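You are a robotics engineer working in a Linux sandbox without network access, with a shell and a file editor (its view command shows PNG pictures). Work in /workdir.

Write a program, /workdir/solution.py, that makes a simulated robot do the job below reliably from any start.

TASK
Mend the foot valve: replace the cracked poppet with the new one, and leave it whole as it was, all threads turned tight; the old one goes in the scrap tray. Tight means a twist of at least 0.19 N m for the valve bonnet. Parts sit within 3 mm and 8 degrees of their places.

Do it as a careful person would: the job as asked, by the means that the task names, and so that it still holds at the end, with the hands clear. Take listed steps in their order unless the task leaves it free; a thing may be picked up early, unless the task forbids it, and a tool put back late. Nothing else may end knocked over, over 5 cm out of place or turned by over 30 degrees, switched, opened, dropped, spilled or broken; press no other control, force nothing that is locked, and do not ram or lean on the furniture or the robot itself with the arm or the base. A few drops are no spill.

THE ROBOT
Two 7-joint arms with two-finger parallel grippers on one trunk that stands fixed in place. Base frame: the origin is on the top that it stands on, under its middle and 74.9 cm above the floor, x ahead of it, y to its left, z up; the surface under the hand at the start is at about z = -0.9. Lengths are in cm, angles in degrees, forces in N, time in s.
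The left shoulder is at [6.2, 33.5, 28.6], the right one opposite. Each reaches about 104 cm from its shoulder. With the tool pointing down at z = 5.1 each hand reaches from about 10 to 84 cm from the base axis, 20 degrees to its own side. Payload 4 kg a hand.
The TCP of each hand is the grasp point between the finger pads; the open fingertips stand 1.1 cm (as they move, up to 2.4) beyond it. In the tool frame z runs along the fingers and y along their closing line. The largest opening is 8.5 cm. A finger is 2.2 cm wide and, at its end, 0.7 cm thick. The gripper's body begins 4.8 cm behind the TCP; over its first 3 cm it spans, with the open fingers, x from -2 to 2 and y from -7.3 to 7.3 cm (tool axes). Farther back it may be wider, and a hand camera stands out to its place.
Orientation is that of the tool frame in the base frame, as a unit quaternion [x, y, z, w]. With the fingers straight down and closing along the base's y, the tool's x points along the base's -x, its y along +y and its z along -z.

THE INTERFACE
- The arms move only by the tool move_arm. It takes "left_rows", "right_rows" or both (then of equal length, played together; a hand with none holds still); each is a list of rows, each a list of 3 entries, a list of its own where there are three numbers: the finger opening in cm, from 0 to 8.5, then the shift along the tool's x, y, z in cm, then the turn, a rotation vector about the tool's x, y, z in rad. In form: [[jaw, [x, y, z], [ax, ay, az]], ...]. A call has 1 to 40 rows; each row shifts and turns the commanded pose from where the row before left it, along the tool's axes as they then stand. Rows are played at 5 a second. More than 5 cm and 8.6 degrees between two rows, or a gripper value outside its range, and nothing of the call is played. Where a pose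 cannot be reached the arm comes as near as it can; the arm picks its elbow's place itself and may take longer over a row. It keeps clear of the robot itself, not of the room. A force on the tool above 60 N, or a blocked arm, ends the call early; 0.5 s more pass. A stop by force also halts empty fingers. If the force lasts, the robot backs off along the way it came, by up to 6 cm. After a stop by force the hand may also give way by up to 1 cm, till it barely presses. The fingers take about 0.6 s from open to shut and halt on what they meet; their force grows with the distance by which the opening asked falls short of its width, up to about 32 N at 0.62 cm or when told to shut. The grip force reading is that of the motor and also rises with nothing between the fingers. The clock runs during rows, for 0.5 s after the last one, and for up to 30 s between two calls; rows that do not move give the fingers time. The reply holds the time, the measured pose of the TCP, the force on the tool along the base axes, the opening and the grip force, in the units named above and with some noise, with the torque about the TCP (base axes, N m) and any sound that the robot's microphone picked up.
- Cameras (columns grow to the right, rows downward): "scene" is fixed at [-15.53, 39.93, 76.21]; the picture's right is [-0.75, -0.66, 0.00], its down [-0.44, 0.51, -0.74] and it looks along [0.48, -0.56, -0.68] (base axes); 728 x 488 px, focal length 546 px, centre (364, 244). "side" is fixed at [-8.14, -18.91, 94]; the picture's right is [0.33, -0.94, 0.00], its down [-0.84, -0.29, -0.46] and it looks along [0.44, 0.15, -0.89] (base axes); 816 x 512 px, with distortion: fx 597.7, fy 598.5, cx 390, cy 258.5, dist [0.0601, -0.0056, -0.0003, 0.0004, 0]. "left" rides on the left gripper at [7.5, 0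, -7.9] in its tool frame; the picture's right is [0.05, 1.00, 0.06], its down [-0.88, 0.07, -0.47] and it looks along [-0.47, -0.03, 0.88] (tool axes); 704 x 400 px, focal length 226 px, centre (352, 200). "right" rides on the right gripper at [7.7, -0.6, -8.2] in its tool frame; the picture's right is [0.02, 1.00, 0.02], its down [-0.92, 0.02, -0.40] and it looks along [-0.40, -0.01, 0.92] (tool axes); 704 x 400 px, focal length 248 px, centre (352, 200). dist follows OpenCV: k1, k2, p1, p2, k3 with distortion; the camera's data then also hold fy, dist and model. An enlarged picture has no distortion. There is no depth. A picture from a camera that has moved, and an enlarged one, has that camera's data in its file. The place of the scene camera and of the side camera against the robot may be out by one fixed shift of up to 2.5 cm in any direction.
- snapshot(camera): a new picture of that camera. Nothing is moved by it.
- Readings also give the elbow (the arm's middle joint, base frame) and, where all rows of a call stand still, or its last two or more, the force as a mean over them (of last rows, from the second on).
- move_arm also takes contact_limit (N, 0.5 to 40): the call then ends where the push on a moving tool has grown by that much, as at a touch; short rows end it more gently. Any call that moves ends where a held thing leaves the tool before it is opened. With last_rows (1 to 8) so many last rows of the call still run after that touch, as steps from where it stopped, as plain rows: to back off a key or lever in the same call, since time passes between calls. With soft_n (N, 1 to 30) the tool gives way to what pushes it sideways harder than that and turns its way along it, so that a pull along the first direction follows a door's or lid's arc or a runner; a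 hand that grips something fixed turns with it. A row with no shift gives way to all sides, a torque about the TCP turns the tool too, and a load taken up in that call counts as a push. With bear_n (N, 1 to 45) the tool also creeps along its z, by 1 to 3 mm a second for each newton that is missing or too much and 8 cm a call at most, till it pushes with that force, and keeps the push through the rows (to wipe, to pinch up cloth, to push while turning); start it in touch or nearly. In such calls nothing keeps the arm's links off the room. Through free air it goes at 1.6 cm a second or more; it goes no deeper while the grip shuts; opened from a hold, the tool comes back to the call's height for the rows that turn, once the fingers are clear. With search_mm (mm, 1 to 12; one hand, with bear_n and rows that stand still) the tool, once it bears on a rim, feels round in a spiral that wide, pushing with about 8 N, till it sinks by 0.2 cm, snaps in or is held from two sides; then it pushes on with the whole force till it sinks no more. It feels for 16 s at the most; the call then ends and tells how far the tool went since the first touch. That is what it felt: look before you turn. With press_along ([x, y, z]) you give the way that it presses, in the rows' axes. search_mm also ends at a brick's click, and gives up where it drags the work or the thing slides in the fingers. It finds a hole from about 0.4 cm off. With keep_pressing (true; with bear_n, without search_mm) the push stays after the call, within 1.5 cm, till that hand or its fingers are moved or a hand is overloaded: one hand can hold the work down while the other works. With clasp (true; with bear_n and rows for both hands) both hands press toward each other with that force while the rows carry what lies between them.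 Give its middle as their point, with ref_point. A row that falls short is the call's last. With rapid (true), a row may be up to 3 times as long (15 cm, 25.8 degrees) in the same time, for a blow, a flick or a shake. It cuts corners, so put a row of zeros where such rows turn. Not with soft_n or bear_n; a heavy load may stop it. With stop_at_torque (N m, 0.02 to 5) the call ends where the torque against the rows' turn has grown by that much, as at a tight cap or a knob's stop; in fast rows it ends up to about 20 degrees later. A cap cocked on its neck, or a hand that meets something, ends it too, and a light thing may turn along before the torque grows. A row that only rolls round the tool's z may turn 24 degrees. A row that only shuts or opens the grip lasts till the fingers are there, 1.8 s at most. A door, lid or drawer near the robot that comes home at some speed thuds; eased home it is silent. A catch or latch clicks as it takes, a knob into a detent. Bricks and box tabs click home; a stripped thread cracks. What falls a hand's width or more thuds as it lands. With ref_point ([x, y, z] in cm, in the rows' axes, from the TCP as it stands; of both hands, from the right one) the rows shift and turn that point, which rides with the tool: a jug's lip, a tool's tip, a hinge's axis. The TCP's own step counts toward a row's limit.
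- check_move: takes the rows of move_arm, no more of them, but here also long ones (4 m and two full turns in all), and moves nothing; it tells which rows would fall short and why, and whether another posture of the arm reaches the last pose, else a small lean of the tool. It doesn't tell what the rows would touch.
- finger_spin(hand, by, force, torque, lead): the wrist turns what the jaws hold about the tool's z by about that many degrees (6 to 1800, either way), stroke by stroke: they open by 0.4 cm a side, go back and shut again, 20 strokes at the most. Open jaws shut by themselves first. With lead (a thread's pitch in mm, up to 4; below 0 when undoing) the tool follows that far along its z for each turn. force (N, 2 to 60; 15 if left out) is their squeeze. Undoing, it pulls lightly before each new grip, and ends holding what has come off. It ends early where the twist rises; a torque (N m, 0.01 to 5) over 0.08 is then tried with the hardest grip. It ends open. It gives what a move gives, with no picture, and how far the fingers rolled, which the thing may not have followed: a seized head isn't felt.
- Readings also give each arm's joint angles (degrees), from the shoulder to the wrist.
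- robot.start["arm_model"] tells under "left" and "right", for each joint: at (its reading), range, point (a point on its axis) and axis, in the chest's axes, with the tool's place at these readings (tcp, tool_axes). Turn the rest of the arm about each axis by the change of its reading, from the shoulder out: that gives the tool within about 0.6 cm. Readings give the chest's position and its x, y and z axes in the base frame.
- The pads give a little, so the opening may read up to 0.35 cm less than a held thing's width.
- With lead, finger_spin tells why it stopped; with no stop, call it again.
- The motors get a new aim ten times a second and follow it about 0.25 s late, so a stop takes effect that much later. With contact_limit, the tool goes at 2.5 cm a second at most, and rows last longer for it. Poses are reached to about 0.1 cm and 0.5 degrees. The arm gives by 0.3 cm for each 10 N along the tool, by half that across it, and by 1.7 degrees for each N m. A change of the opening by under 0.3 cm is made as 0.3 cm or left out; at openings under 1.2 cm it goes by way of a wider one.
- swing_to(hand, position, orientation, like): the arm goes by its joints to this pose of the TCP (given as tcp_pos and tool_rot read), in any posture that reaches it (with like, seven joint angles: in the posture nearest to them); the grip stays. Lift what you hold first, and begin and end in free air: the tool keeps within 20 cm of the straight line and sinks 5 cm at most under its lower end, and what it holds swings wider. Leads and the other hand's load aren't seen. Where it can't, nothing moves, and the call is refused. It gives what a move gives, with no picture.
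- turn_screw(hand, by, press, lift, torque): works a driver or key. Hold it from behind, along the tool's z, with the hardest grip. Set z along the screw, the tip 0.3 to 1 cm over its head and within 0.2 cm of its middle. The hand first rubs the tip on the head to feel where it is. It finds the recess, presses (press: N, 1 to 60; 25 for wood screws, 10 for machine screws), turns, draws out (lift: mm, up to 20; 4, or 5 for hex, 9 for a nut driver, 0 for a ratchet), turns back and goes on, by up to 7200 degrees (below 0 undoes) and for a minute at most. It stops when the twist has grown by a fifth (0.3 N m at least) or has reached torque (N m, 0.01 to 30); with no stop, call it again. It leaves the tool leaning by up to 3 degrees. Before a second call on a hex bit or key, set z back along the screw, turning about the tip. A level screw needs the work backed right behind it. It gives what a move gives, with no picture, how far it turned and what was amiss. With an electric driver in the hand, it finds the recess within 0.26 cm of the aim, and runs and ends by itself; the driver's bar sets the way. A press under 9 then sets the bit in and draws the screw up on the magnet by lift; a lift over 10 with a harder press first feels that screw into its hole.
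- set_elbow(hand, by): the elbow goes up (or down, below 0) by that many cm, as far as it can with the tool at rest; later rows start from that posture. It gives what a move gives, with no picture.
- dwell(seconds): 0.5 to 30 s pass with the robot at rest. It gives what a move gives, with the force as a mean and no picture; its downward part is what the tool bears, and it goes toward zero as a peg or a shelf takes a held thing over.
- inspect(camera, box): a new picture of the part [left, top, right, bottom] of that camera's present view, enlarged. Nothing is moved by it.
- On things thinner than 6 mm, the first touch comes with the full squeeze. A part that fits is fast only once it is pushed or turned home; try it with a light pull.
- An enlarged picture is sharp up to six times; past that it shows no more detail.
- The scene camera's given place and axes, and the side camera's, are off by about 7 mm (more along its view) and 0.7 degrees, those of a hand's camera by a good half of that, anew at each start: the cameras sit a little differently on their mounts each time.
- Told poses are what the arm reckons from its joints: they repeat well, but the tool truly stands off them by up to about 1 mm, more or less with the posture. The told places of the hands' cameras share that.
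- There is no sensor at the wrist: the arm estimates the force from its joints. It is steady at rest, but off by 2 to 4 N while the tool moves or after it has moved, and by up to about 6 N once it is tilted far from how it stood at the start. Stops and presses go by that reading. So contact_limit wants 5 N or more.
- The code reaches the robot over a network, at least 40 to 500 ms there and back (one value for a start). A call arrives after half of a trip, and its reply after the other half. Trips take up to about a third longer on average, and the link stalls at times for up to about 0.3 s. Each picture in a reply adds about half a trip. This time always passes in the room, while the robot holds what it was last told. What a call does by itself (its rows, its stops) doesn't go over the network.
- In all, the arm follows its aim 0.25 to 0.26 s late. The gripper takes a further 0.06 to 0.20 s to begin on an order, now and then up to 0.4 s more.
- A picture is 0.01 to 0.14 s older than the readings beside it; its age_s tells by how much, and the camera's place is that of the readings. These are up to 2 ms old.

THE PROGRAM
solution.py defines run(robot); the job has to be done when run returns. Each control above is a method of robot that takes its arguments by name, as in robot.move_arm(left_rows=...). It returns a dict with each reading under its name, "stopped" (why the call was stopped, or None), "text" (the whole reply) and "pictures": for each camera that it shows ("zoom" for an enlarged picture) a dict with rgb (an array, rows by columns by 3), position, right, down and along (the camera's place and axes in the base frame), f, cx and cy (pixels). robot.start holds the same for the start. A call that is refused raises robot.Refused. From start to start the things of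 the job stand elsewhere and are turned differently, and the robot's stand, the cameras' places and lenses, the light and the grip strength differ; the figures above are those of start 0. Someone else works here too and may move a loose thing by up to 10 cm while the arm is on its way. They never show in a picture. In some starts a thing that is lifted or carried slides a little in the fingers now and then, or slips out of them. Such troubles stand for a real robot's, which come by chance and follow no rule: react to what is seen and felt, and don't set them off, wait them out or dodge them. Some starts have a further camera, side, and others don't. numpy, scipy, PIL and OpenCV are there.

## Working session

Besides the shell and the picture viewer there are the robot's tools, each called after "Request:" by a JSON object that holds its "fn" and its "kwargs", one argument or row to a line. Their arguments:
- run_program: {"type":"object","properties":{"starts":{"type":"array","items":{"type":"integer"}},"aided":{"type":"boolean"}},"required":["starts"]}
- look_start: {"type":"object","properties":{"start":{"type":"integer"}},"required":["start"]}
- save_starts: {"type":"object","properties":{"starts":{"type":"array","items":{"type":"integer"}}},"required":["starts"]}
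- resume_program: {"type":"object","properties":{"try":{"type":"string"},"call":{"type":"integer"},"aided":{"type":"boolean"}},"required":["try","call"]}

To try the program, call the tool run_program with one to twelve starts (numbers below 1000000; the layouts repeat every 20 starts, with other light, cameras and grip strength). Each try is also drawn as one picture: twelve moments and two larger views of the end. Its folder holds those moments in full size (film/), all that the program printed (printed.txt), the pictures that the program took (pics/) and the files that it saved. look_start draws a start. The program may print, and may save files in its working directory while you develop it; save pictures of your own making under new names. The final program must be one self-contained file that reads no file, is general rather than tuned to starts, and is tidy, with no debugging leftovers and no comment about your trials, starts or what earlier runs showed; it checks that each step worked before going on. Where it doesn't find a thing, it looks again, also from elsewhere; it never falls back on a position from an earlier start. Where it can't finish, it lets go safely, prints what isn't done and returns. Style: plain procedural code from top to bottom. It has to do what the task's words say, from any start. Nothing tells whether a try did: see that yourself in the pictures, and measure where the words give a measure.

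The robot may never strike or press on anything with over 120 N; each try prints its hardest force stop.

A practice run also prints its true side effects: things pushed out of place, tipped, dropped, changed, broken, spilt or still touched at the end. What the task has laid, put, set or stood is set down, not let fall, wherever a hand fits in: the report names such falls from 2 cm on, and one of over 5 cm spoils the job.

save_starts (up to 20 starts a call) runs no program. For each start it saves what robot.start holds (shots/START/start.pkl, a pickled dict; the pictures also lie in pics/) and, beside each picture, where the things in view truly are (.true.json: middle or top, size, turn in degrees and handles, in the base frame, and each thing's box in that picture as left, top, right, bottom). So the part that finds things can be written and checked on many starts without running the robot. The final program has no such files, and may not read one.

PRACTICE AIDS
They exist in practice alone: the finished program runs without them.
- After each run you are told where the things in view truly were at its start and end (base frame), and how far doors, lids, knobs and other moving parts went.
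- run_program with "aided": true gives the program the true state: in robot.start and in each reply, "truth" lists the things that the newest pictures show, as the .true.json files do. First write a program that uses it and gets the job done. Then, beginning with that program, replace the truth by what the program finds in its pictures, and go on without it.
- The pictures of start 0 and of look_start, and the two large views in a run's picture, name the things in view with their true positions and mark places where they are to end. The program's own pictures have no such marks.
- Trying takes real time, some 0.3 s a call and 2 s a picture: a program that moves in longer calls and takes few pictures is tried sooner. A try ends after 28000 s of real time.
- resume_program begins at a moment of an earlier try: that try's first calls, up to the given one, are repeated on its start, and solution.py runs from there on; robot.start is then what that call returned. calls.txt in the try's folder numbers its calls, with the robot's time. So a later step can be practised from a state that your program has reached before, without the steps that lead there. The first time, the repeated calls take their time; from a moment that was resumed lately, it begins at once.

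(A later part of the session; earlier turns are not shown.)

```bash
cd /workdir && wc -l dev/main.py && cat dev/ed.py dev/build.sh
```

```text
1255 dev/main.py
# usage: exec this, then rep(a,b) ..., save()
src=open('/workdir/dev/main.py').read()
def rep(a,b):
    global src
    assert src.count(a)==1,(a,src.count(a))
    src=src.replace(a,b)
def func(name,text):
    "replace a whole top-level function"
    global src
    i=src.index('\ndef '+name+'(')+1; j=src.find('\n\n\n',i); j=len(src)-1 if j<0 else j
    src=src[:i]+text.strip('\n')+src[j:] if text.strip() else src[:i]+src[j+3:]
def save(): open('/workdir/dev/main.py','w').write(src)
#!/bin/bash
# build.sh [extra files]: dev build with logging
cd /workdir && cat dev/main.py dev/shim.py "$@" > solution.py && python -c "import solution" && rm -rf __pycache__ && echo built
```

```bash
cd /workdir && sed -n 1,480p dev/main.py
```

```text
"""Replace the cracked poppet of a foot valve.

Lengths are in cm and angles in degrees, in the base frame. The frame of a part has z along
its axis, from its foot up. The frame of a hand has z from the fingers up to the wrist and x
toward its camera.
"""
from types import SimpleNamespace as Record

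import cv2
import numpy as np
from scipy import ndimage
from scipy.optimize import minimize
from scipy.spatial.transform import Rotation as Rot

UP = np.array([0., 0., 1.])
FLAT = np.array([1., 1., 0.])
FLIP = np.diag([1., -1., -1.])  # between a hand's frame and its tool frame
SIDES = {'left': 1, 'right': -1}
STATIONS = [(37, 27, 36), (26, 14, 38), (39, 6, 38), (26, 48, 38)]  # to look from, for the left hand
HEADINGS = np.arange(-180, 180, 15)
REDNESS = np.array([1, -1.25, 0.25])  # of the logarithms of red, green and blue; brass comes to about 0
FINEST = 0.07  # the smallest detail that is looked for in a picture
GAP = 1.4  # by which the jaws open wider than the part between them
STROKE = 90  # degrees that the bonnet turns in one grip
PITCH = 0.2
TWIST = 0.3  # N m: well over the 0.19 asked, since the arm only estimates it

# The round parts at their nominal size. outline, rings: (radius, height over the foot) of what a
# camera sees as edges; seat: height of the foot over the bench in the whole valve; width, grip:
# where the fingertips take it; rests: leans at which it can lie; least: score that counts as seen.
BONNET = Record(
    name='bonnet', seat=4.66, width=2.95, grip=6.8, bore=1.13, rests=(90,), least=0.5,
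    outline=[(2.78, 0), (2.7, 4.5), (2.48, 5.3), (2.05, 5.95), (1.53, 6.35), (1.52, 8.9), (1.39, 9.72)],
    rings=[(2.7, 0), (1.52, 6.35), (1.39, 9.72), (1.13, 9.73)])
GUIDE = Record(
    name='stem guide', seat=8.86, width=2.05, grip=0.6, bore=0.6, rests=(180,), least=0.62,
    outline=[(2.02, 0), (2.02, 0.48), (1.02, 0.49), (1.02, 1.32)],
    rings=[(2.02, 0), (1.74, 0), (0.6, 0), (2.02, 0.48), (1.74, 0.49), (1.02, 1.32), (0.6, 1.32)])
SPRING = Record(
    name='spring', seat=6.36, width=2.0, grip=0.35, bore=0.8, rests=(90,), least=0.43,
    outline=[(0.98, 0), (0.98, 2.5)],
    rings=[(r, z) for r in (0.8, 0.98) for z in (0.04, *np.linspace(0.04, 2.46, 10), 2.46)])
SPACER = Record(
    name='spacer', seat=5.48, width=2.66, grip=0.18, bore=0.6, rests=(90,), least=0.64,
    outline=[(1.33, 0), (1.33, 0.87)],
    rings=[(1.33, 0), (0.6, 0), (1.33, 0.87), (0.6, 0.87)])
NEW = Record(
    name='new poppet', seat=3.38, width=1.12, grip=4.0, bore=0, rests=(48, 103, 180), least=0.5,
    outline=[(0.44, 0), (0.56, 0.2), (0.56, 1.3), (1.72, 1.31), (1.72, 1.72), (1.54, 1.73), (1.54, 2.08),
             (0.56, 2.09), (0.56, 6.65), (0.44, 6.85)],
    rings=[(0.44, 0), (1.72, 1.31), (1.72, 1.72), (1.54, 2.08), (0.56, 2.09), (0.56, 6.65), (0.44, 6.85)])
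OLD = Record(**{**vars(NEW), 'name': 'cracked poppet', 'rests': (48, 103), 'least': 0.42})
PARTS = (BONNET, GUIDE, SPRING, SPACER, OLD, NEW)

job = Record()  # what has been found out so far


class Mishap(Exception):
    """A step went wrong and can be tried again."""


class Stuck(Exception):
    """The job can't go on."""


# ---------------------------------------------------------------- geometry

def norm(v):
    return np.linalg.norm(v, axis=-1)


def wrap(angle):
    return (angle + 180) % 360 - 180


def bearing(v):
    return np.degrees(np.arctan2(v[..., 1], v[..., 0]))


def frame(heading, lean=0.):
    """The frame whose x points along the heading and whose z leans that way."""
    return Rot.from_euler('ZY', np.stack(np.broadcast_arrays(heading, lean), -1), degrees=True).as_matrix()


def heading_of(turn):
    return wrap(bearing(turn[..., 1]) - 90)


def lean_of(axis):
    return np.degrees(np.arccos(np.clip(axis[2], -1, 1)))


def lattice(*ranges):
    return np.stack(np.meshgrid(*ranges, indexing='ij'), -1)


def at_least(point, level):
    return point * FLAT + max(point[2], level) * UP


def fingertip(opening):
    """How far the fingertips stand beyond the TCP."""
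    return np.sqrt(5.715 ** 2 - (opening / 2 - 0.6) ** 2) - 3.305


def height(part):
    return job.size * part.outline[-1][1]


def radius(part):
    return job.size * max(part.outline)[0]


def underside(part, axis):
    """How far a part with this axis reaches below its foot."""
    return job.size * np.max([r * norm(axis[..., :2]) - z * axis[..., 2] for r, z in part.outline], 0)


def top(part, place):
    return place.foot[2] + underside(part, -place.axis)


def middle(part, place):
    return place.foot + height(part) / 2 * place.axis


def resting(part, spot, axis):
    """The place of a part that rests with its middle over the spot."""
    return Record(foot=spot + underside(part, axis)[..., None] * UP - height(part) / 2 * axis * FLAT, axis=axis)


def resting_axes(part):
    return [UP] + [frame(heading, lean)[:, 2] for lean in part.rests for heading in range(0, 360, 12 if lean < 180 else 360)]


def seated(part):
    """The place of a part in the whole valve."""
    return Record(foot=job.valve + job.size * part.seat * UP, axis=UP)


def in_valve(part, place):
    off = place.foot - seated(part).foot
    return norm(off[:2]) < 0.6 and abs(off[2]) < (1.3 if part is BONNET else 0.5) and lean_of(place.axis) < 8


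def where(part):
    centre, depth = middle(part, part.place), tray_depth()
    if in_valve(part, part.place):
        return 'valve'
    if depth[cell_of(centre)] > 1.2 and depth[cell_of(part.place.foot)] and depth[cell_of(2 * centre - part.place.foot)]:
        return 'tray'
    return 'bench' if norm((centre - job.valve)[:2]) > 7 else 'plate'


# ---------------------------------------------------------------- pictures

def project(view, points):
    c = (points - view.pos) @ view.axes.T
    return view.centre + view.f * c[..., :2] / np.maximum(c[..., 2:], 0.1)


def sample(image, uv):
    return cv2.remap(image, uv.astype(np.float32), None, cv2.INTER_LINEAR)


def shrunk(image, factor):
    return cv2.resize(image, None, fx=factor, fy=factor, interpolation=cv2.INTER_AREA)


def look(hand, point=None, half=None):
    """A view from a hand's camera: all of it, or enlarged to about half cm round the point."""
    tcp, turn = pose(hand)
    if point is None:
        picture = job.robot.snapshot(camera=hand)['pictures'][hand]
    else:
        whole = job.whole_view[hand]
        point = (point - tcp) @ turn @ whole.turn.T + whole.tcp
        size = np.array(whole.tone.shape[1::-1])
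        share = 2 * half * whole.f / max((point - whole.pos) @ whole.axes[2], 1) / size[1]
        box = size / 2 * np.clip(share, 1 / 6, 1)
        uv = np.clip(project(whole, point), box, size - box)
        picture = job.robot.inspect(camera=hand, box=[round(v) for v in (*uv - box, *uv + box)])['pictures']['zoom']
    axes = np.array([picture[key] for key in ('right', 'down', 'along')])
    return Record(pos=picture['position'] + job.mount_error[hand] @ axes, axes=axes, f=picture['f'],
                  centre=np.array([picture['cx'], picture['cy']]) - 0.5, tcp=tcp, turn=turn, opening=opening(hand),
                  tone=cv2.GaussianBlur(np.log(picture['rgb'].astype(np.float32) + 25), (0, 0), 0.8), fields={})


def in_sight(view, points):
    """Which points lie in the picture and not behind the hand's own fingers."""
    uv = project(view, points)
    seen = ((uv > 5) & (uv < np.array(view.tone.shape[1::-1]) - 6)).all(-1)
    eye, points = (view.pos - view.tcp) @ view.turn, (points - view.tcp) @ view.turn
    for face in (1.15, -1.15):
        t = (eye[0] - face) / np.maximum(eye[0] - points[..., 0], 1e-6)
        hit = eye + t[..., None] * (points - eye)
        up, out = hit[..., 2] + fingertip(view.opening), abs(hit[..., 1]) - view.opening / 2
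        seen &= (t > 1) | (up < -0.1) | (out > 1 + 0.8 * up) | ((out < -0.08) & (up < 5))
    return seen


def normals(view, points, tangents):
    """The normals, in the picture, of pieces of edge."""
    along = project(view, points + 0.01 * tangents) - project(view, points)
    return along[:, ::-1] * [1, -1] / (norm(along)[:, None] + 1e-12)


def edge_field(view, fine, coarse):
    """The direction of the picture's edges as a doubled angle, of length 1 where they are clear.

    They are found with the picture shrunk by the factor fine, and pooled as if shrunk by coarse.
    """
    if (fine, coarse) not in view.fields:
        tone = shrunk(view.tone, fine)
        gx, gy = cv2.Sobel(tone, -1, 1, 0) / 8, cv2.Sobel(tone, -1, 0, 1) / 8
        tensor = np.dstack([(gx * gx - gy * gy).sum(2), 2 * (gx * gy).sum(2), (gx * gx + gy * gy).sum(2)])
        tensor = cv2.GaussianBlur(shrunk(tensor, coarse / fine), (0, 0), 0.7)
        view.fields[fine, coarse] = tensor[..., :2] / np.sqrt((tensor[..., 2:] + 1e-9) * (tensor[..., 2:] + 0.1 ** 2))
    return view.fields[fine, coarse]


def agreement(view, points, tangents, step):
    """How well the picture's edges run along a model's, within about step cm (1 at best).

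    points holds one row of the model's points for each place that is tried.
    """
    if not len(tangents):
        return np.zeros(len(points))
    central = points[len(points) // 2]
    pixel = norm(central[0] - view.pos) / view.f
    fine, coarse = (min(1., 2 ** (round(2 * np.log2(2.2 * pixel / length)) / 2)) for length in (FINEST, step))
    field = sample(edge_field(view, fine, coarse), (project(view, points) + 0.5) * coarse - 0.5)
    nx, ny = normals(view, central, tangents).T
    return field.reshape(len(points), -1) @ np.column_stack([nx * nx - ny * ny, 2 * nx * ny]).ravel() / len(nx)


def climb(score, count):
    """The nearest peak of a score over so many unknowns, each of the order of 1, and its height."""
    start = np.vstack([np.zeros(count), 0.5 * np.eye(count)])
    peak = minimize(lambda x: 0.002 * x @ x - score(x), start[0], method='Nelder-Mead',
                    options=dict(initial_simplex=start, xatol=0.02, fatol=1e-4))
    return peak.x, score(peak.x)


def mount_error(views):
    """How far a hand's camera sits off its told place, from where it sees the light sides of the pads."""
    borders = [((0.164, 3.6), (0.164, 0.6), 12), ((0.671, 1.5), (0.671, 3.6), 8), ((0.6, 3.73), (0.24, 3.73), 5)]
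    models = []
    for view in views:
        points, tangents = [], []
        for side in (-1, 1):
            for *ends, count in borders:
                a, b = np.array([(1.11, side * (view.opening / 2 + y), z - fingertip(view.opening)) for y, z in ends])
                points += list(np.linspace(a, b, count))
                tangents += [side * (b - a)] * count
        points = view.tcp + points @ view.turn.T
        slope = np.dstack(np.gradient(cv2.GaussianBlur(view.tone.mean(2), (0, 0), 1.5))[::-1])
        slope /= np.hypot(norm(slope), 0.02)[..., None]
        models.append((view, points, normals(view, points, tangents @ view.turn.T), slope))

    def score(errors):
        return np.mean([(sample(slope, project(view, points - (errors @ view.axes)[:, None])) * inward).sum(2)
                        for view, points, inward, slope in models], (0, 2))

    across = np.arange(-1.4, 1.4, 0.04)
    errors = lattice(across, across, np.arange(-2.4, 2.4, 0.1)).reshape(len(across), -1, 3)
    rough = errors.reshape(-1, 3)[np.argmax([score(row) for row in errors])]
    x, match = climb(lambda x: score(rough + 0.05 * x[None])[0], 3)
    return rough + 0.05 * x, match


# ---------------------------------------------------------------- parts in pictures

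def edge_pieces(part):
    """Short pieces of the rings (r, z, 0, 0, angle) and of the outline (r, z, dr, dz, side)."""
    pieces = [(r, z, 0, 0, angle) for r, z in part.rings for angle in np.arange(0, 2 * np.pi, 0.12 / r)]
    for p, q in zip(np.array(part.outline), np.array(part.outline[1:])):
        along = (q - p) / norm(q - p)
        pieces += [(*p + t * along, *along, side) for t in np.arange(0.06, norm(q - p), 0.12) for side in (-1, 1)]
    return np.array(pieces).T


def part_edges(view, part, place, count):
    """Points and tangents spread evenly over what a view shows of a part's rings and outline."""
    r, z, dr, dz, angle = part.pieces
    across = np.cross(place.axis, view.pos - place.foot) + 1e-9
    basis = np.array([np.cross(across, place.axis) / norm(across), across / norm(across), place.axis])
    eye = basis @ (view.pos - place.foot) / job.size
    ring = dz == 0
    grazing = (r + dr * (eye[2] - z) / (dz + ring)) / eye[0]
    angle = np.where(ring, angle, angle * np.arccos(np.clip(grazing, -1, 1)))
    cos, sin = np.cos(angle), np.sin(angle)
    points = np.column_stack([r * cos, r * sin, z])
    tangents = np.column_stack([dr * cos - ring * sin, dr * sin + ring * cos, dz]) @ basis

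    rays = points + np.geomspace(0.1, 9, 16)[:, None, None] * (eye - points) / norm(eye - points)[:, None]
    ray_r, ray_z = np.hypot(rays[..., 0], rays[..., 1]), rays[..., 2]
    wall, level = np.array(part.outline).T
    hidden = (ray_r > part.bore + 0.02) & (ray_r < np.interp(ray_z, level, wall, 0, 0) - 0.02)
    if 0 < part.bore < 1 and in_valve(part, place):
        hidden |= (ray_r < NEW.width / 2) & (ray_z < NEW.seat + NEW.outline[-1][1] - part.seat)
    points = place.foot + job.size * points @ basis
    shown = (ring | (abs(grazing) < 1)) & ~hidden.any(0)
    keep = shown & in_sight(view, points)
    if keep.sum() <= 0.4 * shown.sum():
        return points[:0], tangents[:0]
    run = np.cumsum(keep * norm(project(view, points + 0.01 * tangents) - project(view, points)))
    chosen = np.searchsorted(run, (np.arange(count) + 0.5) / count * run[-1])
    return points[chosen], tangents[chosen]


def search(views, part, guesses, reach, step):
    """Slide each guessed place sideways by up to reach to where it fits best; the best come first."""
    steps = np.arange(-reach, reach + 1e-6, step)
    shifts = lattice(steps, steps, [0.]).reshape(-1, 1, 3)
    found = []
    for guess in guesses:
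        score = 0
        for view in views:
            points, tangents = part_edges(view, part, guess, 80)
            score += agreement(view, points + shifts, tangents, step) / len(views)
        found.append(Record(foot=guess.foot + shifts[score.argmax(), 0], axis=guess.axis, score=score.max()))
    return sorted(found, key=lambda place: -place.score)


def refine(views, part, place, rise=0.05, tilt=0.):
    """Fit a part closely; rise and tilt (rad) tell how unsure its height and its lean are."""
    models = [part_edges(view, part, place, 300) for view in views]
    pivot = middle(part, place)
    sight = (views[0].pos - pivot) / (views[0].pos - pivot)[2]
    shifts = np.array([[0.2, 0, 0], [0, 0.2, 0], rise * sight])
    turns = np.diag([tilt, tilt, 0.08])[[tilt > 0, tilt > 0, abs(place.axis[2]) < 0.99]]

    def moved(x, points, directions):
        turn = Rot.from_rotvec(x[3:] @ turns).as_matrix().T
        return pivot + x[:3] @ shifts + (points - pivot) @ turn, directions @ turn

    x, score = climb(lambda x: np.mean([agreement(view, *moved(x, points[None], tangents), FINEST)
                                        for view, (points, tangents) in zip(views, models)]), 3 + len(turns))
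    foot, axis = moved(x, place.foot, place.axis)
    return Record(foot=foot, axis=axis, score=score)


def best_fit(views, part, guess):
    """Fit a part of which neither the height nor the way it lies is known yet."""
    centre = middle(part, guess)
    sight = (views[0].pos - centre) / (views[0].pos - centre)[2]
    guesses = [Record(foot=centre + rise * sight - height(part) / 2 * axis, axis=axis)
               for axis in resting_axes(part) for rise in (np.arange(-1, 3.1, 0.5) if views[1:] else [0])]
    fits = [refine(views, part, refine(views, part, place, 0.3, 0.08), 0.2, 0.04)
            for place in search(views, part, guesses, 1.8, 0.2)[:3]]
    return max(fits, key=lambda place: place.score)


def apart(part, places, ruled_out):
    """The first four of the places that lie neither on one another nor on a point that is ruled out."""
    chosen, taken = [], list(ruled_out)
    for place in places:
        if len(chosen) < 4 and all(norm(middle(part, place) - point) > 2 for point in taken):
            chosen.append(place)
            taken.append(middle(part, place))
    return chosen


def seal_redness(view, place):
    turn = frame(bearing(place.axis), lean_of(place.axis))
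    outward = np.array([turn @ frame(angle)[:, 0] for angle in range(0, 360, 10)])
    outward = outward[np.argsort(outward @ (place.foot - view.pos))[:12]]
    seal = place.foot + job.size * (1.58 * outward + 1.52 * place.axis)
    return np.median(sample(view.tone, project(view, seal[None])) @ REDNESS)


def is_it(views, part, place):
    """Does the part fit well enough? The poppets differ only in colour: the new one's seal is red."""
    if place.score < part.least or part.bore:
        return place.score >= part.least
    redness = max(seal_redness(view, place) for view in views)
    return redness > 0.24 if part is NEW else redness < 0.32


def look_at(hand, part, place, margin):
    return look(hand, middle(part, place), max(0.4 * height(part), 2) + margin)


def locate(hand, part, guess, reach):
    """The part's place within reach of the guess, from a new close view; None if it isn't there."""
    view = look_at(hand, part, guess, 0.6 + reach / 2)
    place = refine([view], part, search([view], part, [guess], reach, 0.1)[0])
    return place if place.score >= part.least * (0.85 if norm(place.foot - guess.foot) < 0.5 else 1) else None


# ---------------------------------------------------------------- the bench

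CELL = 0.5
BENCH = lattice(np.arange(-12, 66, CELL), np.arange(-60, 60, CELL), [0.])[:, :, 0]
IN_FRONT = (abs(BENCH[..., 0] - 22) < 14) & (abs(BENCH[..., 1]) < 40)


def cells_near(point, distance):
    return norm(BENCH - point * FLAT) < distance


def cell_of(points):
    index = np.clip(np.round((points - BENCH[0, 0])[..., :2] / CELL), 0, np.array(BENCH.shape[:2]) - 1).astype(int)
    return index[..., 0], index[..., 1]


def without_grain(view):
    """The cells where a view shows something smooth, such as a carton, whatever its colour."""
    cells = BENCH + job.bench * UP
    light, seen = sample(cv2.GaussianBlur(view.tone.mean(2), (0, 0), 1), project(view, cells)), in_sight(view, cells)
    grain = ndimage.uniform_filter(abs(cv2.GaussianBlur(light, (0, 0), 0.8) - cv2.GaussianBlur(light, (0, 0), 1.6)), 7)
    smooth = seen & (BENCH[..., 0] > 22) & (grain < 0.36 * np.percentile(grain[seen & IN_FRONT], 25))
    return ndimage.maximum_filter(ndimage.minimum_filter(smooth, 3), 15)


def bare_bench(view):
    """For each cell of the bench: is plain wood all that this view shows there?"""
    cells = BENCH + job.bench * UP
    tone = cv2.GaussianBlur(sample(view.tone, project(view, cells)), (0, 0), 0.6)
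    seen = in_sight(view, cells) & in_sight(view, cells + [4, 0, 0]) & ~without_grain(view)
    bare = seen & IN_FRONT
    off = tone - np.median(tone[bare], 0)
    bare &= norm(off) < np.percentile(norm(off)[bare], 60)

    def oddness(values):
        return (values @ np.linalg.pinv(np.cov(values[bare].T)) * values).sum(2)

    for _ in range(8):
        weight = cv2.GaussianBlur(bare.astype(np.float32), (0, 0), 7 / CELL)[..., None] + 1e-6
        off = tone - cv2.GaussianBlur(tone * bare[..., None], (0, 0), 7 / CELL) / weight
        bare = seen & (oddness(off) < 10)
    odd = oddness(np.dstack([off, *np.gradient(tone.mean(2))])) > 19
    bare = seen & ~ndimage.binary_opening(ndimage.binary_closing(odd), np.ones((4, 4)))
    return bare & ndimage.maximum_filter(ndimage.binary_propagation(BENCH[..., 0] < 30, mask=seen & ~odd), 7)


def skyline(views):
    """For each cell of the bench, the height up to which no view shows bare wood behind it."""
    masks = [bare_bench(view).astype(np.float32) for view in views]
    heights = np.zeros(BENCH.shape[:2])
    blocked = heights == 0
    for z in np.arange(CELL / 2, 30, CELL):
        for view, mask in zip(views, masks):
            eye = view.pos - job.bench * UP
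            behind = eye + (BENCH + z * UP - eye) * eye[2] / (eye[2] - z)
            blocked &= sample(mask, (behind - BENCH[0, 0])[..., 1::-1] / CELL) < 0.6
        heights += CELL * blocked
    return heights


def fixed_things(views):
    """The heights of the valve's plate, clamps and body and of the robot's own feet."""
    corners = job.size * np.array([[6.75, 4.75, 0.8], [-6.75, 4.75, 0.8], [-6.75, -4.75, 0.8], [6.75, -4.75, 0.8]])
    sides = np.roll(corners, 1, 0) - corners
    points = np.concatenate([corners + t * sides for t in np.linspace(0.05, 0.95, 15)])
    turn = max((frame(heading) for heading in range(0, 180, 2)), key=lambda turn: sum(
        agreement(view, job.valve + points[None] @ turn.T, np.tile(sides, (15, 1)) @ turn.T, 0.6)[0] for view in views))
    x, y, _ = np.moveaxis(abs((BENCH - job.valve) @ turn) / job.size, 2, 0)
    heights = job.size * np.max([1.2 * (x < 6.75) * (y < 4.75), 2.8 * (x < 4.8) * (y < 2), 5.5 * (np.hypot(x, y) < 3.1)], 0)
    heights[(abs(BENCH[..., 0]) < 7) & (abs(BENCH[..., 1]) < 2.5) | cells_near(0 * UP, 5)] = 13
    heights[cells_near(0 * UP, 2)] = 30
    for shoulder in job.shoulder.values():
        heights[cells_near(shoulder, 6.5)] = 3
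        heights[cells_near(shoulder, 5.6)] = 30
    return heights


def find_tray(views):
    """The cells under the red tray, or None."""
    cells = BENCH + (job.bench + 2.5) * UP
    red = np.full(BENCH.shape[:2], np.nan)
    for view in views:
        redness, seen = sample(view.tone, project(view, cells)) @ REDNESS, in_sight(view, cells)
        red = np.fmin(red, np.where(seen, redness - np.median(redness[seen & IN_FRONT]), np.nan))
    red = np.nan_to_num(red)
    for share in (0.45, 0.3, 0.6):
        labels, _ = ndimage.label(red > share * ndimage.median_filter(red, 5).max())
        for label in np.argsort(-np.bincount(labels.ravel())[1:])[:3] + 1:
            box = cv2.minAreaRect(np.argwhere(labels == label)[:, ::-1].astype(np.float32))
```

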